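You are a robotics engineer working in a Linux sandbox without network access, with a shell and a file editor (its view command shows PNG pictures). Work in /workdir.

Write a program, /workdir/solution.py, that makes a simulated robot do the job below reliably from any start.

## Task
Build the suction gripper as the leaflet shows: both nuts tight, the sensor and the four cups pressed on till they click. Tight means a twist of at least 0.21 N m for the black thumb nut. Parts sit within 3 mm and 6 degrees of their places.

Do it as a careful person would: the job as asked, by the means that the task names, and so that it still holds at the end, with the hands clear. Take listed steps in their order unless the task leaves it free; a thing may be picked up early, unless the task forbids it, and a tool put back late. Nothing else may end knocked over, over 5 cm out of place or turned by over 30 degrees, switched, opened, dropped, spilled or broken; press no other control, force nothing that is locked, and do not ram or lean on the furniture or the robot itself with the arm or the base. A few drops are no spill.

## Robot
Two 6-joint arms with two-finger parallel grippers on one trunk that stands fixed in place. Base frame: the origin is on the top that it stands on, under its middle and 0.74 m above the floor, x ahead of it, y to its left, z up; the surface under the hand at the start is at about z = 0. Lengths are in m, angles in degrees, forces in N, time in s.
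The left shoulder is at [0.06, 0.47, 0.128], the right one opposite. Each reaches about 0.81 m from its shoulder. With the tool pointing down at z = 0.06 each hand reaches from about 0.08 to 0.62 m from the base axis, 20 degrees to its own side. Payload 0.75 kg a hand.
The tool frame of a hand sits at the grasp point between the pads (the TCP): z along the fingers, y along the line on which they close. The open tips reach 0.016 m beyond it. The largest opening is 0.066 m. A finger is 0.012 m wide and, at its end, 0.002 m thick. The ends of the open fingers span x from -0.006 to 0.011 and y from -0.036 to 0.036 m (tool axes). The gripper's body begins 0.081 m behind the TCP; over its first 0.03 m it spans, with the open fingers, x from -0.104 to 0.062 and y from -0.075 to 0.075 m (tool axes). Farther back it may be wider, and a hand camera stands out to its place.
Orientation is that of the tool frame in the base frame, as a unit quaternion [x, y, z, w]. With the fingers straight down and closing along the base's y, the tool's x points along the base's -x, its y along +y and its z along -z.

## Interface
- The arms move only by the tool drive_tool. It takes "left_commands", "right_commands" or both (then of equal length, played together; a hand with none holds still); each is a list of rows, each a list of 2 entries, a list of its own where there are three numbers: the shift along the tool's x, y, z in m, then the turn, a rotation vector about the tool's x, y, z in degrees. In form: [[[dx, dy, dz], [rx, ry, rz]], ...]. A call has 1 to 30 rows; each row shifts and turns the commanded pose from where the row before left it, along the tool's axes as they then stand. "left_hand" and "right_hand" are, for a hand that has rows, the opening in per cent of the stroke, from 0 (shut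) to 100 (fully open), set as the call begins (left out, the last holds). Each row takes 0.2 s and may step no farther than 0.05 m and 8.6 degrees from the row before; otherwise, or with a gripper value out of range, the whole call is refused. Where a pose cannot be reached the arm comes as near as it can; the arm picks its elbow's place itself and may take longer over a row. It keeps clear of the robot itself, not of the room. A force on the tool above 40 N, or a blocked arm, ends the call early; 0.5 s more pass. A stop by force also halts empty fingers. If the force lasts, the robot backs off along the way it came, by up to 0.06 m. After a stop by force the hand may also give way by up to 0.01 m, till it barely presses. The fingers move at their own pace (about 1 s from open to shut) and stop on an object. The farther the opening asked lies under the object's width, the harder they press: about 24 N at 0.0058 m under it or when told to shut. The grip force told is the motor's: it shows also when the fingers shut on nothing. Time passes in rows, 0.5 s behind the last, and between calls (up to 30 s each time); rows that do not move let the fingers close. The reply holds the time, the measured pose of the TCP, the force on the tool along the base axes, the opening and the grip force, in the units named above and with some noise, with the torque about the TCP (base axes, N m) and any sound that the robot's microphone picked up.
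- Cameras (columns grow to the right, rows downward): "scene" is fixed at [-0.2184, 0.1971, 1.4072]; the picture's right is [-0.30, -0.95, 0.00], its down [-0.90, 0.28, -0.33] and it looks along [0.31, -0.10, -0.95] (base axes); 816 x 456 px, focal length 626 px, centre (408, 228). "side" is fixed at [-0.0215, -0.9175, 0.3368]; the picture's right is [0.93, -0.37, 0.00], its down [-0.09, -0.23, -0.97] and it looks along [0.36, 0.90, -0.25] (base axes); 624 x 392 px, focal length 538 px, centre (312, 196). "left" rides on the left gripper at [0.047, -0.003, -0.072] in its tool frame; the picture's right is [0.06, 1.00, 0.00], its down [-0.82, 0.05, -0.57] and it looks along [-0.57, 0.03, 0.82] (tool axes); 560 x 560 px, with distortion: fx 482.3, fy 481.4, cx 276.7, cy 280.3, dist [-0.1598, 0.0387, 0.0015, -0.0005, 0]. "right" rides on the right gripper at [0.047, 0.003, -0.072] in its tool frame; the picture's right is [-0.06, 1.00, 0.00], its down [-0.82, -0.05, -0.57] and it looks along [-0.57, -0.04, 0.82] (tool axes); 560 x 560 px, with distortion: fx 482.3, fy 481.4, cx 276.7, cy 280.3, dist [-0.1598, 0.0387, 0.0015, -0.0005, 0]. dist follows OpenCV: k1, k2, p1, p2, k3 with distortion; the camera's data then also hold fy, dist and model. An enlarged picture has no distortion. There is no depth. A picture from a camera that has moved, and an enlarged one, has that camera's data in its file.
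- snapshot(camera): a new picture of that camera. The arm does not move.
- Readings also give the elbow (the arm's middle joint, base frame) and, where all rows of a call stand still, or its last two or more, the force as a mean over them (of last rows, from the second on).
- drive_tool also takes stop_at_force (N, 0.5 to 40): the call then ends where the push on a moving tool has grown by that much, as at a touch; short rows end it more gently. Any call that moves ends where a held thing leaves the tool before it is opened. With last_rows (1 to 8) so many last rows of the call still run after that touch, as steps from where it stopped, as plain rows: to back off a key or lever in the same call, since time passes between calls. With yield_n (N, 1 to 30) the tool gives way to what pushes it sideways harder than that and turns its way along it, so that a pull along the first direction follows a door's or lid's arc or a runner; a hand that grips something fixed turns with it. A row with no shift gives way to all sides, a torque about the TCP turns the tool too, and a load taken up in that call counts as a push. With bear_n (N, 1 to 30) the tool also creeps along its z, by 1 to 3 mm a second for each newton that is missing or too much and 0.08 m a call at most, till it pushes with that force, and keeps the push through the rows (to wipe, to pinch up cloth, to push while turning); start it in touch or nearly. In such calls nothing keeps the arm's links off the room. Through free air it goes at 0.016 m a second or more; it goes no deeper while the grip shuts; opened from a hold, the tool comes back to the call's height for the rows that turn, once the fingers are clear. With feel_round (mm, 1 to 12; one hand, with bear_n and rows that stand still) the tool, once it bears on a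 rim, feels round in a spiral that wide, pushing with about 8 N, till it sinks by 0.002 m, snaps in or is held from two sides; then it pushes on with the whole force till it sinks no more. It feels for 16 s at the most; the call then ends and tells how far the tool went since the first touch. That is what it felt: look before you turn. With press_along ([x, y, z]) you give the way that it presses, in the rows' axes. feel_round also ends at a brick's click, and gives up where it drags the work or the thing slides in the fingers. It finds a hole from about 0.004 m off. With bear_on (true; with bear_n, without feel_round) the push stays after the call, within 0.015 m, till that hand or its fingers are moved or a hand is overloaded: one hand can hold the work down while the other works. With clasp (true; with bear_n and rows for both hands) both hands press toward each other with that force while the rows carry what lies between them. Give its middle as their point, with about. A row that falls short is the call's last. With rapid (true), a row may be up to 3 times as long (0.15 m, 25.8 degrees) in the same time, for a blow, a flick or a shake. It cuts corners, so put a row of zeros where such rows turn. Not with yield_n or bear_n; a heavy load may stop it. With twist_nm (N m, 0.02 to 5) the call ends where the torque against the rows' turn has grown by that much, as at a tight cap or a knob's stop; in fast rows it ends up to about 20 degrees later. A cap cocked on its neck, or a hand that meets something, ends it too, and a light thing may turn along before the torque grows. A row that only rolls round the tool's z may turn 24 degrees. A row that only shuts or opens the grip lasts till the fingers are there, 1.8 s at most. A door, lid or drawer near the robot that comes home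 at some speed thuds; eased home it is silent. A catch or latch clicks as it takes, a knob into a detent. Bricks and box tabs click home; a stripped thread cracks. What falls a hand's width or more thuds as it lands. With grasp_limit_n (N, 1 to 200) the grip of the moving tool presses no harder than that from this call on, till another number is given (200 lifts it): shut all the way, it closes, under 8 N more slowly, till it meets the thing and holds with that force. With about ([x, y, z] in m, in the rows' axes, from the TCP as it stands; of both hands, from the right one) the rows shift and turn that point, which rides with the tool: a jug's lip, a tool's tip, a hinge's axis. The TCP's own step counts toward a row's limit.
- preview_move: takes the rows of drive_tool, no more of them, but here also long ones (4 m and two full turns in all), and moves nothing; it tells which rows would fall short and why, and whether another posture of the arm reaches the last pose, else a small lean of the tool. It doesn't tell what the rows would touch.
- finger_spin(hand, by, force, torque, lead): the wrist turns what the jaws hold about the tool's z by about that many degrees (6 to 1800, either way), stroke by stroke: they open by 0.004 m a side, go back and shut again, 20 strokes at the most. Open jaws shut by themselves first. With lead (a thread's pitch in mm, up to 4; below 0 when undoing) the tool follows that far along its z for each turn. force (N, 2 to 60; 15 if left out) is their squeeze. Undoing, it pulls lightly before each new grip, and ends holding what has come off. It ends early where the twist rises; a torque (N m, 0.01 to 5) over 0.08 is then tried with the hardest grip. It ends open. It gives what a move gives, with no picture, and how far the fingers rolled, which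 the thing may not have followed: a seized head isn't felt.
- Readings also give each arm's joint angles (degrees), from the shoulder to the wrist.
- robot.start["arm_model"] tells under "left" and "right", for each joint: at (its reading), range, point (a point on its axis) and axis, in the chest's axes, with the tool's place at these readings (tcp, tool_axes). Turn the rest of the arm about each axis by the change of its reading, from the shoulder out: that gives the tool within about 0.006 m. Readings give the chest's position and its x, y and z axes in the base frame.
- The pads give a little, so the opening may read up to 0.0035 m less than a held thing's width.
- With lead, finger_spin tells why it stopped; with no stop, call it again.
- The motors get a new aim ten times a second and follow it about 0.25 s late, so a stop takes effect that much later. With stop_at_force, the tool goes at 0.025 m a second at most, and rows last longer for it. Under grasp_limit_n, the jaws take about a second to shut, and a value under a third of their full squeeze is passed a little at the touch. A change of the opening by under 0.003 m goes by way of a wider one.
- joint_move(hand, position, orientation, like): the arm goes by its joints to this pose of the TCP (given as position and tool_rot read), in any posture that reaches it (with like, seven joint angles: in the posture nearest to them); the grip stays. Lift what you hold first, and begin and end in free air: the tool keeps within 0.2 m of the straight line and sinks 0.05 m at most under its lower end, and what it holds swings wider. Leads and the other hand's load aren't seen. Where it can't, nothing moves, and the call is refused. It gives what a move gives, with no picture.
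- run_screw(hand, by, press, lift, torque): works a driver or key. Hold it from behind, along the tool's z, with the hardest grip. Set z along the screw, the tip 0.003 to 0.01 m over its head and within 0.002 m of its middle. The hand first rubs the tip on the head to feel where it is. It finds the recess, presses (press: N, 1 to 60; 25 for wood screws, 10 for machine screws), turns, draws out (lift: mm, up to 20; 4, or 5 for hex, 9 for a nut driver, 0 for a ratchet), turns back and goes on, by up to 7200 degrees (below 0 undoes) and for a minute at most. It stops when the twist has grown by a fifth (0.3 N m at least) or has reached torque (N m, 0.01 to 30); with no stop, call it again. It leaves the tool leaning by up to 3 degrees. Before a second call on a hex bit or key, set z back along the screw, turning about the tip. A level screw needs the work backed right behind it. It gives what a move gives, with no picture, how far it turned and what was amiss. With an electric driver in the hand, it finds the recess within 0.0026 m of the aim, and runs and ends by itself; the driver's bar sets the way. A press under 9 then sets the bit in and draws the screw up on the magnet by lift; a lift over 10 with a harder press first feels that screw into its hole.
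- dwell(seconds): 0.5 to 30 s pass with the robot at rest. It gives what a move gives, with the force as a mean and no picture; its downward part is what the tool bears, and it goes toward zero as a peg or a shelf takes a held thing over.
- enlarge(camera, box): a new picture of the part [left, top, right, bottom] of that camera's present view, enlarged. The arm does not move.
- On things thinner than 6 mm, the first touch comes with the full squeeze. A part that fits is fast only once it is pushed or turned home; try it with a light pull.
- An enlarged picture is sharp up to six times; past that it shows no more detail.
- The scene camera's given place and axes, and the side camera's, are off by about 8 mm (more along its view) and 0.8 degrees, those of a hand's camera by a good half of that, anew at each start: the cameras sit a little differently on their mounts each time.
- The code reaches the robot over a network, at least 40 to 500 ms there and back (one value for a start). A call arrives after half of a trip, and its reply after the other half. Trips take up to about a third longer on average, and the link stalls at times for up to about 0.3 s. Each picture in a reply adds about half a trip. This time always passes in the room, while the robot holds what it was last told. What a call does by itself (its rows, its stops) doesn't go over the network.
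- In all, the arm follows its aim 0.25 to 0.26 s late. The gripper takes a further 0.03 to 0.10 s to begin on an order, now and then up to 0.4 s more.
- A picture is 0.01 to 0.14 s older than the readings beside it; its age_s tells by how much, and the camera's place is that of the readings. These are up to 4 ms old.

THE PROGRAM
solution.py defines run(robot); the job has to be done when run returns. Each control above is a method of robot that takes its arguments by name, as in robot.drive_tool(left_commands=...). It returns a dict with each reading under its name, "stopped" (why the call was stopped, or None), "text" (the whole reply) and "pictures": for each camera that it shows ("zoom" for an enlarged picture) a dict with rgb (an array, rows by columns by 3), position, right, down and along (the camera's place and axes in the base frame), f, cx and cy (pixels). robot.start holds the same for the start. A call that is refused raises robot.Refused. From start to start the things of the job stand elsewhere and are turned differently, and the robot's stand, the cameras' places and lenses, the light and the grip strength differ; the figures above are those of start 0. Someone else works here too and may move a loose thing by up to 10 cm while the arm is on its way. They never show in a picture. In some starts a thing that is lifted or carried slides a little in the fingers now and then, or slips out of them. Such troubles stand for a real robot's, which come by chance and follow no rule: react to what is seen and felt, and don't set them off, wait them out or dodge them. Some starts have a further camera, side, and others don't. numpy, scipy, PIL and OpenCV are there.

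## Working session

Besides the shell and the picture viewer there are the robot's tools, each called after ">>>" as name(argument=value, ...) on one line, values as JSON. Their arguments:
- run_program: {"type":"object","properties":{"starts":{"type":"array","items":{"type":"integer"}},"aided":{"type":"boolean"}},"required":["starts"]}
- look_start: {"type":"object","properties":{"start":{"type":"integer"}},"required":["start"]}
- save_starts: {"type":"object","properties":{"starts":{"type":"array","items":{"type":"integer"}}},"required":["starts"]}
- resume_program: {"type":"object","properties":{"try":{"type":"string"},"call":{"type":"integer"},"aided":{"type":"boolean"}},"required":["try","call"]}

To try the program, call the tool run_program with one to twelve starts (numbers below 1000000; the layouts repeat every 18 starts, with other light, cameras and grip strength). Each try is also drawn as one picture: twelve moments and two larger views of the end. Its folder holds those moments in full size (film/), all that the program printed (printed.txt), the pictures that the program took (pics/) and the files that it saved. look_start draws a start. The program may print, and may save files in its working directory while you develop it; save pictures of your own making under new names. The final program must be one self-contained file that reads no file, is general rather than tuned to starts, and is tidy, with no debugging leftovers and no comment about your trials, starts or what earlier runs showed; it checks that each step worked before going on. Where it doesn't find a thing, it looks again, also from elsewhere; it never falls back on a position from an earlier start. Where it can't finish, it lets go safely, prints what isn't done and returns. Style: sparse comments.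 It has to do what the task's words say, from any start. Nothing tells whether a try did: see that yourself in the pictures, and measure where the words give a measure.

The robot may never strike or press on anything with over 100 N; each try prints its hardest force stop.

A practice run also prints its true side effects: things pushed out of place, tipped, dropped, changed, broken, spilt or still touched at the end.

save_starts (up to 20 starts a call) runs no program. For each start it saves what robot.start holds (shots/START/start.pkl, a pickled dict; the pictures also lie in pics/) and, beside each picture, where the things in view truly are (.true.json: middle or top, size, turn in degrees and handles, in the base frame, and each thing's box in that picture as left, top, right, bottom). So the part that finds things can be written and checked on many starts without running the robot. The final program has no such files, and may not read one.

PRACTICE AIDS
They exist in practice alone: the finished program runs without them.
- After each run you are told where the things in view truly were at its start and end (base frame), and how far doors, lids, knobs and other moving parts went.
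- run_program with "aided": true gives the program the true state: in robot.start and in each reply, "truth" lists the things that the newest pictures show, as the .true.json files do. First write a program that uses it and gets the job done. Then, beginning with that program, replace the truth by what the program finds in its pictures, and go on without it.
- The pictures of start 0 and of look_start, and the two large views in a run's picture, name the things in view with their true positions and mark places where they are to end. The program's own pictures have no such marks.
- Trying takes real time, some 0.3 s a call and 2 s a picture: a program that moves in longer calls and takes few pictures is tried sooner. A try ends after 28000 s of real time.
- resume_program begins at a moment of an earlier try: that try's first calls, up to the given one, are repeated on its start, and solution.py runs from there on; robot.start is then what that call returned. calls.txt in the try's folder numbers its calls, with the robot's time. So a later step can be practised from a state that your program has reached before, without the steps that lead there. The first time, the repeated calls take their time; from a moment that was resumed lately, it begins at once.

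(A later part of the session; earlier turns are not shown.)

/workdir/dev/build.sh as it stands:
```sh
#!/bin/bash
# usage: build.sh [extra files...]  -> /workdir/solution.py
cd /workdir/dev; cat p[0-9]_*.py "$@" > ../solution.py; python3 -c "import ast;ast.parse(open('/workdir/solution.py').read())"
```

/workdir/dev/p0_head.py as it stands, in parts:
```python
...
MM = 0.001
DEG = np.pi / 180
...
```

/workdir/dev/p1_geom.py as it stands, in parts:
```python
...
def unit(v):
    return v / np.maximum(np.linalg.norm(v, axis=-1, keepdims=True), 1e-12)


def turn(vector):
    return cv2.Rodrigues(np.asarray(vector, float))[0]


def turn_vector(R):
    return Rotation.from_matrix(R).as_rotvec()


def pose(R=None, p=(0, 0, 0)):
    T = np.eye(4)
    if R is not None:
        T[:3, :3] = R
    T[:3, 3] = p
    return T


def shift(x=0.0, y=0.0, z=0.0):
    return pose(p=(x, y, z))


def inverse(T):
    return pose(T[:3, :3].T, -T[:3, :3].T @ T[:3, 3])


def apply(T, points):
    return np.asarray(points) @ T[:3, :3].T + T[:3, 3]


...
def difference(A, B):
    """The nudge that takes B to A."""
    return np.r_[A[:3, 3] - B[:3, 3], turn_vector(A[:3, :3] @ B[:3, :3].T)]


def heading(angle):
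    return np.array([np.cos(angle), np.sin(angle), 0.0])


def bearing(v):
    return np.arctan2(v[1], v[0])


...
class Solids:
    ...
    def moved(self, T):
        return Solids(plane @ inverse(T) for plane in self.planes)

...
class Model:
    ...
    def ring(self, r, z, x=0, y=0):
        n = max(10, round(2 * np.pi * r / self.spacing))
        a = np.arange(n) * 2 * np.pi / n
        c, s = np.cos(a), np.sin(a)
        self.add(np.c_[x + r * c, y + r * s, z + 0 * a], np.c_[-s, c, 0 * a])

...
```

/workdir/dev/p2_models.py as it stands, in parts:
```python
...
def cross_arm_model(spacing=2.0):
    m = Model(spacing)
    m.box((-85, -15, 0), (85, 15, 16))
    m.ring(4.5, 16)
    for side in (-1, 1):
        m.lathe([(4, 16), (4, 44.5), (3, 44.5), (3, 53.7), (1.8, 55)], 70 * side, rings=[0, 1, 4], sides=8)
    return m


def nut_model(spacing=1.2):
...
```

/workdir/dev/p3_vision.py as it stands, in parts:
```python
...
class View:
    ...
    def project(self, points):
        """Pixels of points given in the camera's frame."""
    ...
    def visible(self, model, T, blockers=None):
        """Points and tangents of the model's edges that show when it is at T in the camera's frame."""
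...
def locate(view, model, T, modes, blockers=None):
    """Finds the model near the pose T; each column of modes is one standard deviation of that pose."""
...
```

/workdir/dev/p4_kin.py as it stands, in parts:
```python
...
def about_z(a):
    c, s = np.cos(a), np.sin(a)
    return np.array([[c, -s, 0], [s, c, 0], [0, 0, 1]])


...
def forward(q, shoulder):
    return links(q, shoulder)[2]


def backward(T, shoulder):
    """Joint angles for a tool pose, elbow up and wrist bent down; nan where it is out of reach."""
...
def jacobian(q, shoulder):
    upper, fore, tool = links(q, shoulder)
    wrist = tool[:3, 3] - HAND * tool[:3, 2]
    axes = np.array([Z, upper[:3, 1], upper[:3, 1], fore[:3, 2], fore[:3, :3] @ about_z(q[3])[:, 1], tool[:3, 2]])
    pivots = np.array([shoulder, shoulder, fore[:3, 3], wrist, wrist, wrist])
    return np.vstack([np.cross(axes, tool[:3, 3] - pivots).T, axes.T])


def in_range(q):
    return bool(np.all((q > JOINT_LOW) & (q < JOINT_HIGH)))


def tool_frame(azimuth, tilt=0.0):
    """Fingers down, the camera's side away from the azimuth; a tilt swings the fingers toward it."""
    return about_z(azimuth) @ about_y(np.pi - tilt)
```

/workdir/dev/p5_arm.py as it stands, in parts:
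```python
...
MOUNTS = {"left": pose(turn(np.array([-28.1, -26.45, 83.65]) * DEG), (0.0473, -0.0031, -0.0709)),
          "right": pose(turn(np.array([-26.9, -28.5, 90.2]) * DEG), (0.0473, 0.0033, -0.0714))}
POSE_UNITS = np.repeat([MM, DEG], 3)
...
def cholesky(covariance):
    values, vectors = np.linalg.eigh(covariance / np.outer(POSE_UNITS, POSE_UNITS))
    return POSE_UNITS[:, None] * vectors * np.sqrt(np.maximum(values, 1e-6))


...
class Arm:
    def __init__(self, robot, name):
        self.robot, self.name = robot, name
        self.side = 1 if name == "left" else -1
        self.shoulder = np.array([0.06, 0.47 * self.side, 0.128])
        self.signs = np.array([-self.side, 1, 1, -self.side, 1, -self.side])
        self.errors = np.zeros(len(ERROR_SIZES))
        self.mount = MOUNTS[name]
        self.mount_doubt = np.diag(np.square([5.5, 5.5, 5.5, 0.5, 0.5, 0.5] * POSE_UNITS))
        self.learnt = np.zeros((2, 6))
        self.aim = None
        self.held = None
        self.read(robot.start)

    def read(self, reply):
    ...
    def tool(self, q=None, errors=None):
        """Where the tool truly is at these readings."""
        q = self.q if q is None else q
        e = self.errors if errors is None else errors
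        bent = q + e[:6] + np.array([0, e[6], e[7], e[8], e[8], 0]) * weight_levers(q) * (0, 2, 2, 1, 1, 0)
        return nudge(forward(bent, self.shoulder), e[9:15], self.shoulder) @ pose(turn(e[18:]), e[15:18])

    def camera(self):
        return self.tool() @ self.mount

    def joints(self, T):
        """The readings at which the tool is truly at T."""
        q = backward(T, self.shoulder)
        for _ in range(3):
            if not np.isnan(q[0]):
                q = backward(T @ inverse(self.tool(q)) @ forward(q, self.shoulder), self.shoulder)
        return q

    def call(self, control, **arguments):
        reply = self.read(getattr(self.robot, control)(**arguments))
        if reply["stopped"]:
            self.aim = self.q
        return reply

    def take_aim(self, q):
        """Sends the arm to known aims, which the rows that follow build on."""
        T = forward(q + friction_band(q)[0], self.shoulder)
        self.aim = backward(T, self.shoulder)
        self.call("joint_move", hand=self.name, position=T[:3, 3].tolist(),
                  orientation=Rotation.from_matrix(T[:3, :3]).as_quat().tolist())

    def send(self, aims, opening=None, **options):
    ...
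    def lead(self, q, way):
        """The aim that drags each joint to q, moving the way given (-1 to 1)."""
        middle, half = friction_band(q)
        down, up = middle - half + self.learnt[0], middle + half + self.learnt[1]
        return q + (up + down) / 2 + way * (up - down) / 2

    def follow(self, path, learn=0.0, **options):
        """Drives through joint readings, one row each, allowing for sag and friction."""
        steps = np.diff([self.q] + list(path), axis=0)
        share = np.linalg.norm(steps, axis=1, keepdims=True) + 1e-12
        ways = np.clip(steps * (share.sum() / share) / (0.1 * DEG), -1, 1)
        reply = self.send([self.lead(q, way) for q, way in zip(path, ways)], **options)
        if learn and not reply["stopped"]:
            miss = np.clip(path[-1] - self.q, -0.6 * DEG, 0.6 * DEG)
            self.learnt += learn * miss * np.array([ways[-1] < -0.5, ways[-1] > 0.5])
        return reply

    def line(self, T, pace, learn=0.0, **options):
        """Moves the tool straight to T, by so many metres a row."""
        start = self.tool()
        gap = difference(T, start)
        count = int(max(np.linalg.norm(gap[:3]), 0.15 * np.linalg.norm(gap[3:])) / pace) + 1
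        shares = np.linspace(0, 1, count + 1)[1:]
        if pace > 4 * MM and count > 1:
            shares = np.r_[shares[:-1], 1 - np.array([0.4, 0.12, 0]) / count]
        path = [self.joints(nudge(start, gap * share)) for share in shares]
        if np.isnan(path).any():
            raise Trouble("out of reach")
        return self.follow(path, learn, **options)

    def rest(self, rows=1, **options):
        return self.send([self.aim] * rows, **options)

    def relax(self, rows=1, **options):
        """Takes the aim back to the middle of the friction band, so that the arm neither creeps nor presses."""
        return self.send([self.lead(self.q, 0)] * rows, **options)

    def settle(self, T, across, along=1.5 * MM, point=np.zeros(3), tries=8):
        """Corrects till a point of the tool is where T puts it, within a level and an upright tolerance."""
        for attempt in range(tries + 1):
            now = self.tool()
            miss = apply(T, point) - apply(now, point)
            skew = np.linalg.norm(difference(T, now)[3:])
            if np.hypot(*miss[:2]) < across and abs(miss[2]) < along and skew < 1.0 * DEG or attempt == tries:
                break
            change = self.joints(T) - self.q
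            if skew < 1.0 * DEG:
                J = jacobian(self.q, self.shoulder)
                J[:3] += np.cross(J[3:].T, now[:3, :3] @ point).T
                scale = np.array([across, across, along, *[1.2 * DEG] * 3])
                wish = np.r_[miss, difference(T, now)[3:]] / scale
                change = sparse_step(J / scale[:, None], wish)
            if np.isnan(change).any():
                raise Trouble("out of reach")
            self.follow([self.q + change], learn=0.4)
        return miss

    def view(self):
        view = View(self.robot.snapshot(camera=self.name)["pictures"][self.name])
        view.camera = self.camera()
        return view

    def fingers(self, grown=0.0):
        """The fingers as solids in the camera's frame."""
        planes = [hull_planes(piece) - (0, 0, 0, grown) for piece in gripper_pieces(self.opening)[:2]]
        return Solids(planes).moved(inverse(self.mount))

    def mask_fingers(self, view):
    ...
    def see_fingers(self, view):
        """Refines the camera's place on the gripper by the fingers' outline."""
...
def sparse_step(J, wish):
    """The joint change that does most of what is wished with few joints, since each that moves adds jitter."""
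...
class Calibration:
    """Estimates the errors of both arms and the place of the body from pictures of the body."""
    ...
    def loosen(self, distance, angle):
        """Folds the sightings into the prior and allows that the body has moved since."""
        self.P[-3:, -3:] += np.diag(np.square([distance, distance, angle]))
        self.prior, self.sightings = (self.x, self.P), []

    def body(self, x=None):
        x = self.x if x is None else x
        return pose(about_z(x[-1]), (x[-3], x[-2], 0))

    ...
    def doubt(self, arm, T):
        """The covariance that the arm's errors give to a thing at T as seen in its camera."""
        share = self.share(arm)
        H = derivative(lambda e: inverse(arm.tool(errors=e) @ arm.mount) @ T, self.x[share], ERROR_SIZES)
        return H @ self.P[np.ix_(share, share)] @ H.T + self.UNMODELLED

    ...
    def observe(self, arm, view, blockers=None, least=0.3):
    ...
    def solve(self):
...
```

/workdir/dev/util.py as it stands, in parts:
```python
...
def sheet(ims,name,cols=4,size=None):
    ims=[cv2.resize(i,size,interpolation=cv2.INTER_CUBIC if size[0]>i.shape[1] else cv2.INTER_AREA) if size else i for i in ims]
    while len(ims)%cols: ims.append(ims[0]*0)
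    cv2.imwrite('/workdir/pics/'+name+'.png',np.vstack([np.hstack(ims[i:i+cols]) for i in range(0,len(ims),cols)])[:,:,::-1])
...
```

```bash
cd /workdir/dev; python3 - <<'EOF'
s=open('p5_arm.py').read()
s=s.replace('''        view.camera = self.camera()
        return view
''','''        # The picture is newer than the readings; its stated place tells how far the arm has crept since.
        self.offsets.append(view.stated[:3, 3] - (forward(self.q, self.shoulder) @ MOUNTS[self.name])[:3, 3])
        crept = self.offsets[-1] - np.median(self.offsets, 0) * (1, 1, 0)
        J = jacobian(self.q, self.shoulder)[:3, :3]
        self.q = self.q + np.r_[np.linalg.solve(J.T @ J + 0.003 * np.eye(3), J.T @ crept), 0, 0, 0]
        view.camera = self.camera()
        return view
''').replace("        self.aim = None\n        self.held","        self.offsets = []\n        self.aim = None\n        self.held")
open('p5_arm.py','w').write(s)
EOF
cat > x_base.py <<'EOF'


import pickle, os
np.set_printoptions(suppress=True, linewidth=200, precision=2)
def draw(v,items,name,blockers=None):
    img=cv2.resize(v.rgb,None,fx=2,fy=2,interpolation=cv2.INTER_CUBIC)
    for (model,T),col in zip(items,[(255,0,0),(255,255,0),(0,255,255)]):
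        P,t=v.visible(model,T,blockers)
        if len(P):
            for u in (v.project(apply(T,P))+0.5)*2-0.5: cv2.circle(img,tuple(int(a) for a in (u*16).round()),16,col,-1,cv2.LINE_AA,4)
    cv2.imwrite(name+'.png',img[:,:,::-1])
PINCH=np.array([4.2,0,13])*MM
class Ex:
    def __init__(s,robot,state=None):
        s.robot=robot; s.L,s.R=Arm(robot,'left'),Arm(robot,'right'); s.n=0; s.truth=robot.start['truth']
        if state:
            d=pickle.load(open(state,'rb')); s.__dict__.update(d['own']); s.C=Calibration([s.L,s.R],np.zeros(3)); s.C.x,s.C.P=d['x'],d['P']; s.C.loosen(0,0)
            for a,b in zip((s.L,s.R),d['arms']): a.__dict__.update(b); a.read(robot.start)
            return
        b=s.things('gripper body')[0]; s.C=Calibration([s.L,s.R],np.r_[b['centre'][:2],b['yaw']*DEG])
        for a in (s.L,s.R): a.take_aim(s.park_q(a))
    def save(s,name):
        pickle.dump(dict(x=s.C.x,P=s.C.P,own=dict(truth=s.truth,n=s.n),arms=[{k:v for k,v in a.__dict__.items() if k!='robot'} for a in(s.L,s.R)]),open(name+'.pkl','wb'))
        r=s.robot.dwell(seconds=0.5); print('STATE',name,r['clock'])
    def park_q(s,a): return backward(pose(tool_frame(-35*DEG*a.side),(0.28,0.32*a.side,0.27)),a.shoulder)
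    def things(s,name): return [t for t in s.truth if t['name']==name]
    def go(s,a,q,**k):
        if q.ndim==2: q=a.joints(q)
        assert in_range(q),q/DEG
        n=int(max(np.abs(q-a.q).max()/(6*DEG),np.linalg.norm(a.tool(q)[:3,3]-a.tool()[:3,3])/0.035))+1
        sh=np.r_[np.linspace(0,1,n+1)[1:-1],1-np.array([0.4,0.12,0,0])/n]
        return a.follow([a.q+(q-a.q)*t for t in sh],**k)
    def up(s,a,z=0.2,**k):
        T=a.tool(); a.line(shift(z=0.03)@T,4*MM,**k); T=a.tool()
        for back in (0,0.03,0.06):
            G=shift(*(-back*unit((T[:3,3]-a.shoulder)*(1,1,0))+Z*max(0,z-T[2,3])))@T
            if in_range(a.joints(G)): return s.go(a,G)
    def over(s,a,T,z=0.2,**k):
        for back in (0,0.03,0.06):
            G=shift(*(-back*unit((T[:3,3]-a.shoulder)*(1,1,0))+Z*max(0,z-T[2,3])))@T
            if in_range(a.joints(G)): break
        s.go(a,G,**k); s.go(a,T)
    def pic(s,v,items,tag,bl=None):
        s.n+=1; draw(v,items,f'x{s.n:02d}_{tag}',bl)
    def calibrate(s,a):
        B=s.C.body()[:3,3]+0.045*Z; hd=bearing(B-a.shoulder)
        for k,(dy,tilt) in enumerate([(0,0),(45,25),(-50,0)]):
            az=hd+dy*DEG; e=(67-tilt)*DEG; R=tool_frame(az,tilt*DEG); cam=B+0.25*(Z*np.sin(e)-heading(az)*np.cos(e))
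            s.go(a,pose(R,cam-R@a.mount[:3,3]),opening=[0.066,0.035,0.066][k]); v=a.view(); a.see_fingers(v); a.mask_fingers(v); m=s.C.observe(a,v); print('cal',a.name,m.good,round(m.support,2),round(m.x@m.x,1))
    def look(s,a,model,T,sig,tag,v=None,bl=None):
        if v is None: v=a.view(); a.mask_fingers(v)
        Tc=inverse(a.camera())@T; A=np.kron(np.eye(2),a.camera()[:3,:3].T)
        m=locate(v,model,Tc,cholesky(s.C.doubt(a,T)+A@np.diag(np.square(np.array(sig)*POSE_UNITS))@A.T),bl)
        W=a.camera()@m.T; print('look',tag,round(m.support,2),m.count,W[:3,3]/MM,'d',difference(W,T)/POSE_UNITS); s.pic(v,[(model,m.T)],tag,bl); return W
    def inhand(s,a,model,G,tag,v=None,sig=(2,0.7,2,2,4,2)):
        v=v or a.view(); A=np.kron(np.eye(2),a.mount[:3,:3].T); bl=a.fingers(0.3*MM)
        m=locate(v,model,inverse(a.mount)@G,A@np.diag(np.array(sig)*POSE_UNITS),bl)
        W=a.mount@m.T; print('inhand',tag,round(m.support,2),m.count,'d',difference(W,G)/POSE_UNITS,'open',a.opening); s.pic(v,[(model,m.T)],tag+'_held',bl); return W,v
    def pick(s,a,model,T,R,at,opening,tag,sig=(4,4,1,.3,.3,2),pinch=PINCH):
        """at: point of the part (own frame) that goes to the pinch"""
        G=inverse(pose(R,apply(T,at)-R@pinch))@T
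        s.over(a,T@inverse(G)@shift(z=-0.055),opening=0.066)
        W=s.look(a,model,T,sig,tag); goal=W@inverse(G)
        a.line(goal@shift(z=-0.022),5*MM,0.3,opening=opening); a.line(goal,2*MM,0.3); miss=a.settle(goal,0.7*MM,0.8*MM,pinch); print('  grasp miss',miss/MM)
        r=a.relax(1,opening=0.0); r=a.rest(3); G=inverse(a.tool())@W; print('  grip',r[a.name+'_opening'],r[a.name+'_finger_force'],r['stopped'])
        s.up(a); return s.inhand(a,model,G,tag)[0]
    def show(s,a,G,goal,tag,r=None):
        d=difference(a.tool()@G,goal)/POSE_UNITS; print('  ',tag,d,'F',a.force,'lag',(a.aim-a.q)/DEG,(r['stopped'] or '') if r else '')
    def say(s,r):
        print('   TEXT:',' | '.join(l for l in r['text'].split('\n') if not l.startswith(('left_','right_','chest','clock','right j','left j'))), 'keys',[k for k in r if not k.startswith(('left_','right_','chest'))])
    def truths(s,name):
        r=s.robot.snapshot(camera='scene'); print('   truth',[(t['centre'],t['yaw'],t['tilt']) for t in r['truth'] if t['name'] in(name,'gripper body')])
EOF
cat > x_1.py <<'EOF'
def run(robot):
    s=Ex(robot); L=s.L; s.calibrate(s.R); s.go(s.R,s.park_q(s.R)); s.calibrate(L); s.save('cal')
    M=cross_arm_model()
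    for t,side in zip(s.things('blue cross arm'),(-1,1)):
        T=pose(about_z((t['yaw']+90)*DEG),(*t['centre'][:2],0)); yaw=bearing(T[:3,0])
        G=s.pick(L,M,T,tool_frame(yaw),np.array([0,0,0.010]),0.046,'arm')
        def place(): return s.C.body()@pose(about_z(-90*DEG),(side*0.07,0,0.059))
        s.over(L,shift(z=0.028+0.03)@place()@inverse(G),z=0.17)
        G,v=s.inhand(L,M,G,'arm',sig=(1,.3,1,1,1,1)); L.mask_fingers(v); bl=M.solids.moved(inverse(L.mount)@G); m=s.C.observe(L,v,bl,0.2); print('body',m.good,m.support,m.count,m.x@m.x); s.pic(v,[(s.C.model,m.T)],'body',bl)
        P=place(); L.line(shift(z=0.028+0.003)@P@inverse(G),3*MM,0.3); s.show(L,G,P,'above')
        for i in range(6):
            L.settle(shift(z=0.028+0.002)@P@inverse(G),0.5*MM,1*MM,G[:3,3],tries=1); s.show(L,G,P,'settle')
        for z in (24,20,10,2,-2):
            r=L.line(shift(z=z*MM)@P@inverse(G),1.5*MM); s.show(L,G,P,f'down {z}',r)
            if (L.tool()@G)[2,3]-P[2,3]>(z+6)*MM: break
        s.say(r); s.inhand(L,M,G,'seated')
        L.relax(1,opening=0.042); L.rest(2); s.up(L); s.truths('blue cross arm'); s.save(f'arm{side}')
EOF
./build.sh x_base.py x_1.py
```

```text
(no output)
```

>>> run_program(starts=[0], aided=true)

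```text
start 0: the program ran to its end; ended at 153 s after 82 calls; force stops 0; side effects: none; picture: runs/008_start0/film.png
truly, at the start (base frame, m): gripper body middle [0.291, 0.017, 0.044], turned -5.0 degrees; blue cross arm middle [0.229, 0.131, 0.028], turned -89.0 degrees; blue cross arm middle [0.363, 0.213, 0.028], turned -86.0 degrees; stem spring middle [0.43, 0.412, 0.014], turned 62.0 degrees; stem spring middle [0.456, 0.326, 0.014], turned -109.0 degrees; stem spring middle [0.259, 0.279, 0.026], turned 18.0 degrees; stem spring middle [0.184, 0.314, 0.014], turned 28.0 degrees; black thumb nut middle [0.491, 0.257, 0.011], turned 106.0 degrees; black thumb nut middle [0.38, 0.431, 0.011], turned -101.0 degrees; green suction cup middle [0.305, -0.306, 0.031], turned -120.0 degrees; green suction cup middle [0.234, -0.39, 0.019], turned -124.0 degrees; green suction cup middle [0.408, -0.435, 0.019], turned -173.0 degrees; green suction cup middle [0.353, -0.231, 0.031], turned -77.0 degrees; sheet sensor middle [0.379, -0.119, 0.034], turned -78.0 degrees; leaflet middle [0.541, -0.052, 0.133], turned -89.0 degrees; spring board middle [0.324, 0.327, 0.012], turned -93.0 degrees
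truly, at the end (base frame, m): gripper body middle [0.291, 0.017, 0.044], turned -5.0 degrees; blue cross arm middle [0.221, 0.022, 0.088], turned 175.0 degrees; blue cross arm middle [0.361, 0.011, 0.088], turned 175.0 degrees; stem spring middle [0.43, 0.412, 0.014], turned 62.0 degrees; stem spring middle [0.456, 0.326, 0.014], turned -109.0 degrees; stem spring middle [0.184, 0.314, 0.014], turned 28.0 degrees; black thumb nut middle [0.491, 0.257, 0.011], turned 106.0 degrees; black thumb nut middle [0.38, 0.431, 0.011], turned -101.0 degrees; green suction cup middle [0.305, -0.306, 0.031], turned -120.0 degrees; green suction cup middle [0.234, -0.39, 0.019], turned -124.0 degrees; green suction cup middle [0.408, -0.435, 0.019], turned -173.0 degrees; green suction cup middle [0.353, -0.231, 0.031], turned -77.0 degrees; sheet sensor middle [0.379, -0.119, 0.034], turned -78.0 degrees; leaflet middle [0.541, -0.052, 0.133], turned -89.0 degrees; cup board middle [0.323, -0.295, 0.013], turned -92.0 degrees; spring board middle [0.324, 0.327, 0.012], turned -93.0 degrees
9  0.09] F [ 1.3 -2.8  6.2] lag [ 0.21 -0.72  0.47 -0.04 -0.65  0.35] 
   down -2 [-0.31 -0.25  0.94  0.1   0.07 -0.12] F [ 2.4 -6.8  8.3] lag [ 0.13 -1.54  0.63  0.13 -0.82  0.14] 
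   TEXT:  keys ['stopped', 'text', 'clock', "left joints allow a turn about the tool's z of", 'truth', 'pictures']
inhand seated 0.65 174 d [ 0.03  0.03 -0.05  0.07 -0.04  0.04] open 0.0297
   truth [([0.291, 0.017, 0.044], -5.0, 0), ([0.221, 0.022, 0.088], 175.0, 0), ([0.363, 0.213, 0.028], -86.0, 0)]
STATE arm-1 97.7
look arm 0.62 210 [361.73 211.47  -0.24] d [-1.27 -1.53 -0.24  0.01 -0.09  0.07]
  grasp miss [0.33 0.18 0.1 ]
  grip 0.0297 24.4 None
inhand arm 0.7 174 d [-0.06 -0.26 -0.46  0.2  -0.41  0.04] open 0.0297
inhand arm 0.71 174 d [-0.04  0.02  0.03 -0.03 -0.06  0.01] open 0.0297
body True 0.5535908643129719 114 4.998091858210191
   above [-0.7   0.97 25.01  0.76  0.72  0.13] F [ 10.1 -15.9   0.9] lag [ 0.13 -3.37  0.5   0.05 -0.75  0.35] 
   settle [-0.1   1.67 23.99  0.94  0.5   0.02] F [  9.7 -14.1  -0.9] lag [-0.03 -3.5   0.56  0.09 -0.91  0.21] 
   settle [-0.16  1.03 23.73  0.63  0.31 -0.03] F [ 11.4 -17.9   0.8] lag [ 0.01 -3.43  0.12 -0.17 -0.48 -0.05] 
   settle [ 0.17  0.44 27.37  0.02 -0.08 -0.03] F [  8.7 -11.9  -2.2] lag [ 0.09 -3.05 -0.87 -0.25  0.    0.1 ] 
   settle [-0.35  0.05 28.94 -0.24 -0.01 -0.03] F [  9.3 -12.9  -0.4] lag [ 0.07 -3.15 -0.35 -0.08  0.08  0.09] 
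   settle [-0.42  0.01 29.13 -0.25 -0.01 -0.03] F [  7.7 -13.8  -1.2] lag [ 0.09 -3.2  -0.29 -0.    0.04  0.39] 
   settle [-0.42  0.01 29.13 -0.25 -0.01 -0.03] F [  7.7 -13.8  -1.2] lag [ 0.09 -3.2  -0.29 -0.    0.04  0.39] 
   down 24 [-0.42  0.64 20.92  0.2   0.06 -0.18] F [ 2.5 -3.   1.6] lag [ 0.09 -0.39 -0.36  0.08  0.09 -0.16] 
   down 20 [-0.64  0.74 17.43  0.21  0.17  0.14] F [  6.7 -10.4   0.4] lag [ 0.12 -1.82 -0.19 -0.06 -0.11  0.  ] 
   down 10 [-0.51  1.63  5.44  0.29  0.19 -0.22] F [ 5.5 -8.1  1.7] lag [ 0.04 -0.86 -0.71  0.04  0.26  0.1 ] 
   down 2 [-0.46  1.7   2.23  0.31  0.2  -0.11] F [ 5.9 -6.7 13.5] lag [-0.03 -0.3   0.12  0.01 -0.63 -0.31] 
   down -2 [-0.41  1.62  2.23  0.08  0.06 -0.11] F [ 5.5 -5.9 17.4] lag [-0.04  0.07  0.21  0.01 -0.83 -0.32] 
   TEXT:  keys ['stopped', 'text', 'clock', "left joints allow a turn about the tool's z of", 'truth', 'pictures']
inhand seated 0.61 176 d [-0.64 -0.05 -0.47  0.07  0.6  -0.04] open 0.0297
   truth [([0.291, 0.017, 0.044], -5.0, 0), ([0.221, 0.022, 0.088], 175.0, 0), ([0.361, 0.011, 0.088], 175.0, 0)]
STATE arm1 152.9
```

```bash
cd /workdir/runs/008_start0; head -27 printed.txt | cut -c1-170; ls; cd /workdir/dev; cat > sh.py <<'EOF'
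import sys,glob,cv2
from util import sheet
# sh.py run cols size pattern...
run,cols,size=sys.argv[1],int(sys.argv[2]),int(sys.argv[3]); fs=[f for p in sys.argv[4:] for f in sorted(glob.glob(f'/workdir/runs/{run}/{p}'))]
ims=[]
for f in fs:
    im=cv2.imread(f)[:,:,::-1]; im=cv2.resize(im,(size,size*im.shape[0]//im.shape[1]),interpolation=cv2.INTER_AREA).copy(); cv2.putText(im,f.split('/')[-1][:-4],(3,14),0,0.5,(255,255,255),1); ims.append(im)
h=max(i.shape[0] for i in ims); ims=[cv2.copyMakeBorder(i,0,h-i.shape[0],0,0,0) for i in ims]
sheet(ims,'a',min(cols,len(ims)))
EOF
python3 sh.py 008_start0 3 520 'x0[1345]*' 'x09*' 'x10*'
```

```text
cal right True 0.5 0.6
cal right True 0.41 1.4
cal right True 0.43 4.0
cal left True 0.47 0.4
cal left True 0.44 1.5
cal left True 0.48 0.4
STATE cal 40.5
look arm 0.65 208 [226.58 130.63  -0.14] d [-2.42 -0.37 -0.14 -0.13 -0.06 -0.01]
  grasp miss [-0.19  0.47  0.35]
  grip 0.0297 23.8 None
inhand arm 0.71 174 d [-0.39 -0.74 -0.25  0.08 -0.24 -0.17] open 0.0297
inhand arm 0.72 174 d [ 0.01 -0.02  0.03  0.03  0.01 -0.03] open 0.0297
body True 0.46514405714508245 167 3.8640493546317747
   above [-0.54 -0.91 29.66  0.37  0.07  0.26] F [ 0.5 -2.9  2.1] lag [ 0.26 -0.8   0.52 -0.13 -0.55  0.5 ] 
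   settle [-0.19 -0.63 29.4   0.45  0.    0.05] F [ 1.5 -3.2 -1.5] lag [ 0.05 -1.36 -0.35  0.3   0.37  0.25] 
   settle [-0.28  1.3  29.84  0.91 -0.04 -0.02] F [-0.2 -0.8 -4.4] lag [ 0.08 -2.01 -0.35  0.12 -0.05  0.05] 
   settle [ 0.4  -0.9  29.62  0.36 -0.24 -0.03] F [ 1.2 -3.5 -0.5] lag [ 0.07 -1.36 -0.33  0.02  0.   -0.18] 
   settle [ 0.36 -0.71 29.58  0.39 -0.31 -0.07] F [ 1.5 -1.5 -1.7] lag [ 0.09 -1.31 -0.39 -0.06  0.41  0.04] 
   settle [ 0.19 -0.67 29.49  0.43 -0.32 -0.1 ] F [ 0.9 -1.7 -2.4] lag [ 0.09 -1.34 -0.34 -0.01  0.44 -0.26] 
   settle [ 0.11 -0.58 29.4   0.45 -0.32 -0.11] F [ 1.7 -3.7 -1.2] lag [ 0.06 -1.34 -0.34  0.02  0.49 -0.25] 
   down 24 [-1.04  0.38 24.94  0.43  0.01 -0.  ] F [ 3.6 -9.5 -0.1] lag [ 0.34 -2.36  0.54 -0.3  -0.83  0.43] 
   down 20 [-0.96  0.   21.31  0.16 -0.08 -0.01] F [ 1.  -2.9  1.5] lag [ 0.34 -0.84  0.35 -0.3  -0.52  0.43] 
   down 10 [-0.92  0.11  8.9   0.38  0.08  0.07] F [ 1.3 -2.3  1.7] lag [ 0.3  -0.72  0.37 -0.21 -0.49  0.44] 
   down 2 [-0.68  0.28  1.45  0.39  0.19  0.09] F [ 1.3 -2.8  6.2] lag [ 0.21 -0.72  0.47 -0.04 -0.65  0.35] 
   down -2 [-0.31 -0.25  0.94  0.1   0.07 -0.12] F [ 2.4 -6.8  8.3] lag [ 0.13 -1.54  0.63  0.13 -0.82  0.14] 
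   TEXT:  keys ['stopped', 'text', 'clock', "left joints allow a turn about the tool's z of", 'truth', 'pictures']
inhand seated 0.65 174 d [ 0.03  0.03 -0.05  0.07 -0.04  0.04] open 0.0297
arm-1.pkl
arm1.pkl
cal.pkl
calls.txt
film
film.png
pics
printed.txt
solution.py
x01_arm.png
x02_arm_held.png
x03_arm_held.png
x04_body.png
x05_seated_held.png
x06_arm.png
x07_arm_held.png
x08_arm_held.png
x09_body.png
x10_seated_held.png
```

View /workdir/pics/a.png

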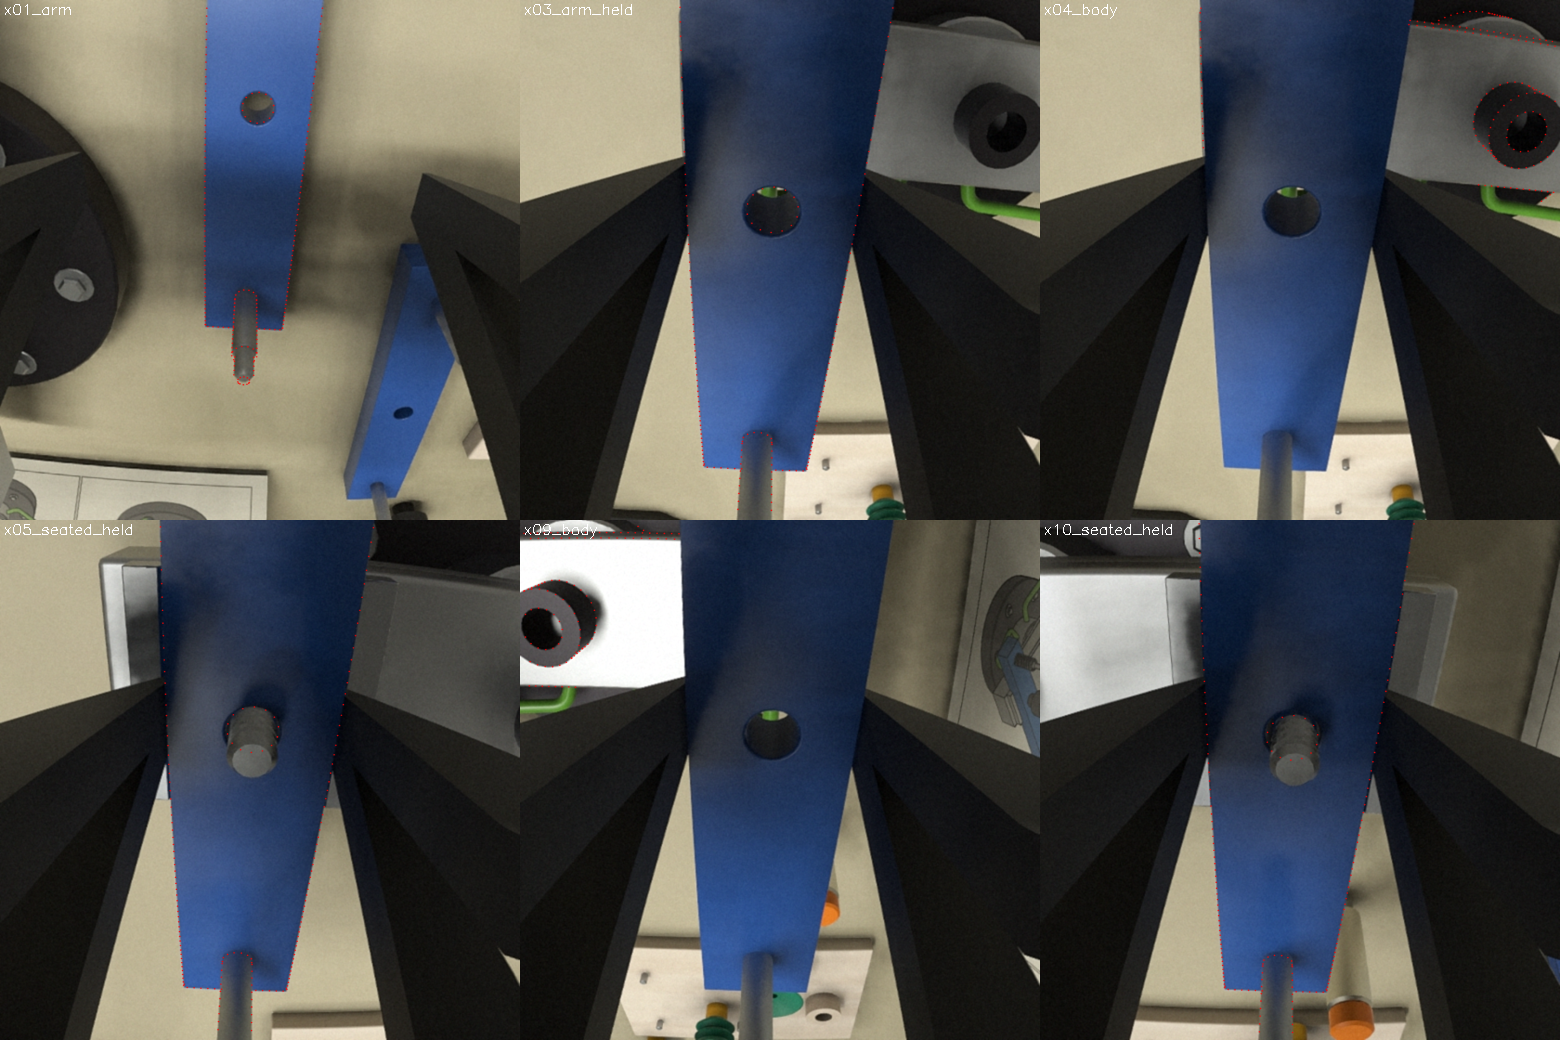

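```bash
cd /workdir/dev; python3 - <<'EOF'
s=open('p5_arm.py').read()
a=s.index("    def follow(self"); b=s.index("    def line(self")
s=s[:a]+'''    def follow(self, path, learn=0.0, **options):
        """Drives through joint readings, one row each, allowing for sag and friction."""
        start = self.q
        steps = np.diff([start] + list(path), axis=0)
        share = np.linalg.norm(steps, axis=1, keepdims=True)
        ways = np.clip(steps * share.sum() / np.maximum(share, 1e-9) / (0.06 * DEG), -1, 1)
        for row in range(1, len(ways)):
            ways[row] = ways[row] if share[row] > 1e-9 else ways[row - 1]
        reply = self.send([self.lead(q, way) for q, way in zip(path, ways)], **options)
        if learn and not reply["stopped"]:
            miss = np.clip(path[-1] - self.q, -0.6 * DEG, 0.6 * DEG)
            stuck = np.abs(self.q - start) < 0.3 * np.abs(path[-1] - start)
            self.learnt += np.where(stuck, miss + 0.04 * DEG * ways[-1], learn * miss) * [ways[-1] < -0.9, ways[-1] > 0.9]
            self.learnt = np.clip(self.learnt, -0.7 * DEG, 0.7 * DEG)
        self.trace.append((start, path[-1], ways[-1], self.aim, self.q, learn, self.learnt.copy()))
        return reply

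'''+s[b:]
a=s.index("    def settle(self"); b=s.index("    def view(self")
s=s[:a]+'''    def bring(self, q, point, place, R):
        """Readings near q that put a point of the tool at a place with the elbow left alone, the tool nearly at R."""
        q, free = q.copy(), [0, 1, 3, 4, 5]
        weights = np.repeat([1 / (0.02 * MM), 1 / DEG], 3)
        for _ in range(3):
            now, J = self.tool(q), jacobian(q, self.shoulder)
            J[:3] += np.cross(J[3:].T, now[:3, :3] @ point).T
            wish = np.r_[place - apply(now, point), turn_vector(R @ now[:3, :3].T)]
            q[free] += np.linalg.lstsq(J[:, free] * weights[:, None], wish * weights, rcond=None)[0]
        return q

    def stroke(self, T, point, offset=np.zeros(3), pace=2 * MM, learn=0.0, **options):
        """Takes a point of the tool to where T puts it, plus an offset; the elbow, which jitters most, stays still."""
        start, goal = apply(self.tool(), point), apply(T, point) + offset
        count = int(np.linalg.norm(goal - start) / pace) + 1
        path = [self.q]
        for share in np.linspace(0, 1, count + 1)[1:]:
            place = start + (goal - start) * share
            if not offset[:2].any() and goal[2] < start[2]:
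                place[:2] = goal[:2]
            path.append(self.bring(path[-1], point, place, T[:3, :3]))
        return self.follow(path[1:], learn, **options)

    def settle(self, T, point, height, across, along=1.2 * MM, tries=8):
        """Corrects till a point of the tool stands so high over where T puts it; tells what is left."""
        for attempt in range(tries + 1):
            miss = apply(T, point) + height * Z - apply(self.tool(), point)
            if np.hypot(*miss[:2]) < across and abs(miss[2]) < along or attempt == tries:
                return miss
            J = jacobian(self.q, self.shoulder)
            J[:3] += np.cross(J[3:].T, self.tool()[:3, :3] @ point).T
            scale = np.array([across, across, along, *[0.7 * DEG] * 3])
            wish = np.r_[miss, np.zeros(3)] / scale
            self.follow([self.q + sparse_step(J / scale[:, None], wish)], learn=0.4)

'''+s[b:]
s=s.replace("        self.offsets = []\n","        self.offsets = []\n        self.trace = []\n")
open('p5_arm.py','w').write(s)
s=open('p2_models.py').read().replace("m.ring(4.5, 16)","m.ring(4.8, 16)")
open('p2_models.py','w').write(s)
s=open('x_base.py').read()
s=s.replace('''        a.line(goal@shift(z=-0.022),5*MM,0.3,opening=opening); a.line(goal,2*MM,0.3); miss=a.settle(goal,0.7*MM,0.8*MM,pinch); print('  grasp miss',miss/MM)
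''','''        s.approach(a,goal,pinch,clear,0.8*MM,opening=opening); a.stroke(goal,pinch,3*MM*Z,learn=0.5); miss=a.settle(goal,pinch,0,0.8*MM,1.0*MM); print('  grasp miss',miss/MM,difference(a.tool(),goal)[3:]/DEG)
''').replace("pinch=PINCH):","pinch=PINCH,clear=0.018):")
s=s.replace("    def show(",'''    def approach(s,a,goal,point,h,tol,**k):
        q=a.bring(a.joints(goal),point,apply(goal,point)+(h+0.008)*Z,goal[:3,:3]); n=int(np.linalg.norm(a.tool(q)[:3,3]-a.tool()[:3,3])/0.008)+1
        a.follow([a.q+(q-a.q)*t for t in np.r_[np.linspace(0,1,n+1)[1:],1]],0.3,**k); e0=(apply(a.tool(),point)-apply(goal,point))/MM
        a.stroke(goal,point,h*Z,learn=0.5); e1=(apply(a.tool(),point)-apply(goal,point))/MM; n=len(a.trace)
        m=a.settle(goal,point,h,tol); print('  approach',h/MM,e0,e1,'settled',m/MM,'in',len(a.trace)-n)
    def show(''')
s=s.replace("s.line(shift(z=0.03)@T,4*MM,**k)","").replace("T=a.tool(); a.line(shift(z=0.03)@T,4*MM,**k); T=a.tool()","a.stroke(a.tool(),PINCH,0.03*Z,4*MM,**k); T=a.tool()")
s=s.replace("a.__dict__.update(b); a.read(robot.start)","a.__dict__.update(b); a.read(robot.start); a.learnt*=0")
open('x_base.py','w').write(s)
EOF
cat > x_2.py <<'EOF'
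def run(robot):
    s=Ex(robot,'/workdir/runs/008_start0/arm1.pkl'); L=s.L
    M=nut_model(); t=s.things('black thumb nut')[1]; side=-1
    T=pose(None,(*t['centre'][:2],0))
    G=s.pick(L,M,T,tool_frame(bearing(T[:3,3]-L.shoulder)),np.array([0,0,0.016]),0.046,'nut',pinch=np.array([0,0,0.013]),clear=0.014)
    def place(): 
        p=apply(s.C.body(),(side*0.07,0,0.087)); R=tool_frame(bearing(p-L.shoulder)); 
        up=R@G[:3,2]; R=turn(np.cross(up,Z))@R
        return pose(R,p-R@G[:3,3])
    s.over(L,shift(z=0.03)@place(),z=0.17)
    G,v=s.inhand(L,M,G,'nut',sig=(1,.3,1,1,1,1)); L.mask_fingers(v); bl=M.solids.moved(inverse(L.mount)@G)
    for k in(-1,1): bl=bl+cross_arm_model().solids.moved(inverse(L.camera())@s.C.body()@pose(about_z(90*DEG),(k*.07,0,.06)))
    m=s.C.observe(L,v,bl,0.2); print('body',m.good,m.support,m.count,m.x@m.x); s.pic(v,[(s.C.model,m.T)],'body',bl)
    P=place(); pt=G[:3,3]; s.approach(L,P,pt,2*MM,0.5*MM); s.save('nutabove')
    for z in (-2,-6):
        r=L.stroke(P,pt,z*MM*Z,1*MM); s.show(L,G,P@G,f'down {z}',r)
    s.inhand(L,M,G,'on'); s.save('nuton')
    for i in range(3):
        r=L.call('finger_spin',hand='left',by=1080,force=15,torque=0.3,lead=1.25); s.say(r); s.show(L,G,P@G,'spun',r); print(r['clock'],L.q/DEG,L.opening); s.truths('black thumb nut'); s.pic(L.view(),[],'spun')
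    print(r['text'])
EOF
./build.sh x_base.py x_2.py; tail -2 ../runs/008_start0/calls.txt | cut -c1-200
```

```text
81 151.6 s snapshot
82 152.9 s dwell
```

>>> resume_program(try="008_start0", call=82, aided=true)

```text
start 0: the program ran to its end; ended at 370 s after 42 calls; force stops 0; side effects: sg nut1 is still touched; picture: runs/009_start0/film.png
truly, at the start (base frame, m): gripper body middle [0.291, 0.017, 0.044], turned -5.0 degrees; blue cross arm middle [0.229, 0.131, 0.028], turned -89.0 degrees; blue cross arm middle [0.363, 0.213, 0.028], turned -86.0 degrees; stem spring middle [0.43, 0.412, 0.014], turned 62.0 degrees; stem spring middle [0.456, 0.326, 0.014], turned -109.0 degrees; stem spring middle [0.259, 0.279, 0.026], turned 18.0 degrees; stem spring middle [0.184, 0.314, 0.014], turned 28.0 degrees; black thumb nut middle [0.491, 0.257, 0.011], turned 106.0 degrees; black thumb nut middle [0.38, 0.431, 0.011], turned -101.0 degrees; green suction cup middle [0.305, -0.306, 0.031], turned -120.0 degrees; green suction cup middle [0.234, -0.39, 0.019], turned -124.0 degrees; green suction cup middle [0.408, -0.435, 0.019], turned -173.0 degrees; green suction cup middle [0.353, -0.231, 0.031], turned -77.0 degrees; sheet sensor middle [0.379, -0.119, 0.034], turned -78.0 degrees; leaflet middle [0.541, -0.052, 0.133], turned -89.0 degrees; spring board middle [0.324, 0.327, 0.012], turned -93.0 degrees
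truly, at the end (base frame, m): gripper body middle [0.291, 0.017, 0.044], turned -5.0 degrees; blue cross arm middle [0.221, 0.022, 0.088], turned 175.0 degrees; blue cross arm middle [0.36, 0.011, 0.088], turned 175.0 degrees; stem spring middle [0.43, 0.412, 0.014], turned 62.0 degrees; stem spring middle [0.456, 0.326, 0.014], turned -109.0 degrees; stem spring middle [0.184, 0.314, 0.014], turned 28.0 degrees; black thumb nut middle [0.491, 0.257, 0.011], turned 106.0 degrees; black thumb nut middle [0.221, 0.023, 0.092], turned 162.0 degrees; green suction cup middle [0.305, -0.306, 0.031], turned -120.0 degrees; green suction cup middle [0.234, -0.39, 0.019], turned -124.0 degrees; green suction cup middle [0.408, -0.435, 0.019], turned -173.0 degrees; green suction cup middle [0.353, -0.231, 0.031], turned -77.0 degrees; sheet sensor middle [0.379, -0.119, 0.034], turned -78.0 degrees; cup board middle [0.323, -0.295, 0.013], turned -92.0 degrees; leaflet middle [0.541, -0.052, 0.133], turned -89.0 degrees; spring board middle [0.324, 0.327, 0.012], turned -93.0 degrees
 [-0.7  -1.41  0.07] settled [-0.06  0.23 -0.86] in 8
STATE nutabove 194.4
   down -2 [-0.61 -0.45 -2.54  0.37  0.28 -0.13] F [-0.8  4.9 -0.2] lag [ 0.15 -0.21 -0.45  0.08 -0.18  0.16] 
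   down -6 [-0.35 -0.34 -3.96  0.55  0.24  0.04] F [ 1.1  0.3 12.3] lag [ 0.17  0.06 -0.38 -0.02 -0.32  0.35] 
inhand on 0.47 123 d [-0.12  0.04 -0.03 -0.2  -0.66 -0.  ] open 0.0271
STATE nuton 199.5
   TEXT: fingers rolled: 376.0 | strokes: 6 keys ['stopped', 'text', 'clock', 'fingers rolled', 'strokes', 'truth', 'pictures']
   spun [  -4.05    2.16  -13.13    1.23    1.45 -150.69] F [ 1.2 -4.   3.5] lag [   0.47   -1.73    0.71   -0.63   -0.14 -149.95] 
276.7 [-70.48  26.6   76.62   0.21  77.52 149.9 ] 0.066
   truth [([0.291, 0.016, 0.044], -4.0, 0), ([0.491, 0.257, 0.011], 106.0, 0), ([0.222, 0.022, 0.093], 162.0, 0)]
   TEXT: fingers rolled: 361.0 | strokes: 6 keys ['stopped', 'text', 'clock', 'fingers rolled', 'strokes', 'truth', 'pictures']
   spun [  -3.61    2.61   -6.27    2.24    2.76 -149.09] F [0.2 0.  0.9] lag [   0.76   -2.11    2.63   -1.42   -2.63 -147.94] 
341.6 [-70.77  26.97  74.7    1.01  80.01 147.89] 0.066
   truth [([0.291, 0.017, 0.044], -5.0, 0), ([0.491, 0.257, 0.011], 106.0, 0), ([0.221, 0.023, 0.092], 167.0, 0)]
   TEXT: fingers rolled: 3.0 | strokes: 3 | stopped: the arm has no room for the strokes keys ['stopped', 'text', 'clock', 'fingers rolled', 'strokes', 'truth', 'pictures']
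   spun [  -2.41    3.03   -6.17    2.49    2.95 -159.5 ] F [ 2.1 -5.   3.3] lag [0. 0. 0. 0. 0. 0.] the arm has no room for the strokes
369.2 [-70.84  26.97  74.7    1.29  79.91 158.19] 0.0281
   truth [([0.291, 0.017, 0.044], -5.0, 0), ([0.491, 0.257, 0.011], 106.0, 0), ([0.221, 0.023, 0.092], 162.0, 0)]
clock: 369.2
left_position: [0.2208, 0.0205, 0.1082]
left_tool_rot: [0.909, -0.416, -0.001, -0.018]
left_force: [2.1, -5.0, 3.3]
left_torque: [0.17, 0.17, 0.08]
left_opening: 0.0281
left_finger_force: 14.0
left_joint angles: [70.8, 27.0, 0.0, 74.7, -1.3, 79.9, -158.2]
left_elbow: [0.1219, 0.291, 0.368]
right_position: [0.2791, -0.321, 0.2717]
right_tool_rot: [-0.301, 0.954, 0.0, 0.003]
right_force: [0.2, -0.1, 0.0]
right_torque: [0.0, -0.01, -0.02]
right_opening: 0.066
right_finger_force: 0.0
right_joint angles: [34.3, -17.5, 0.0, 99.9, -0.1, 97.3, -0.7]
right_elbow: [0.032, -0.489, 0.4319]
chest position: [0.0, 0.0003, 0.1279]
chest axes: [[1.0, 0.0, 0.0], [0.0, 1.0, 0.0], [0.0, 0.0, 1.0]]
fingers rolled: 3.0
strokes: 3
stopped: the arm has no room for the strokes
```

```bash
cd /workdir/runs/009_start0; head -8 printed.txt | cut -c1-170; cd /workdir/dev; python3 sh.py 009_start0 3 480 'x*'; ls ../runs/009_start0/film
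```

```text
look nut 0.55 155 [378.08 430.27  -1.63] d [-1.92 -0.73 -1.63 -0.    0.05 -0.09]
  approach 14.0 [-1.18 -1.85 23.05] [-0.09 -0.8  15.04] settled [ 0.2   0.01 -0.17] in 1
  grasp miss [ 0.19 -0.64  0.13] [ 0.01 -0.43 -0.15]
  grip 0.0287 24.3 None
inhand nut 0.51 122 d [-3.32  0.49 -0.94  0.21 -0.03 -0.  ] open 0.0271
inhand nut 0.52 123 d [-0.06  0.01  0.03 -0.02 -0.16 -0.  ] open 0.0271
body True 0.45810242529621226 319 1.7416641151472143
  approach 2.0 [-0.38  0.08  8.12] [-0.7  -1.41  0.07] settled [-0.06  0.23 -0.86] in 8
00_0s.png
01_19s.png
02_38s.png
03_58s.png
04_74s.png
05_91s.png
06_116s.png
07_142s.png
08_171s.png
09_277s.png
10_342s.png
11_370s.png
```

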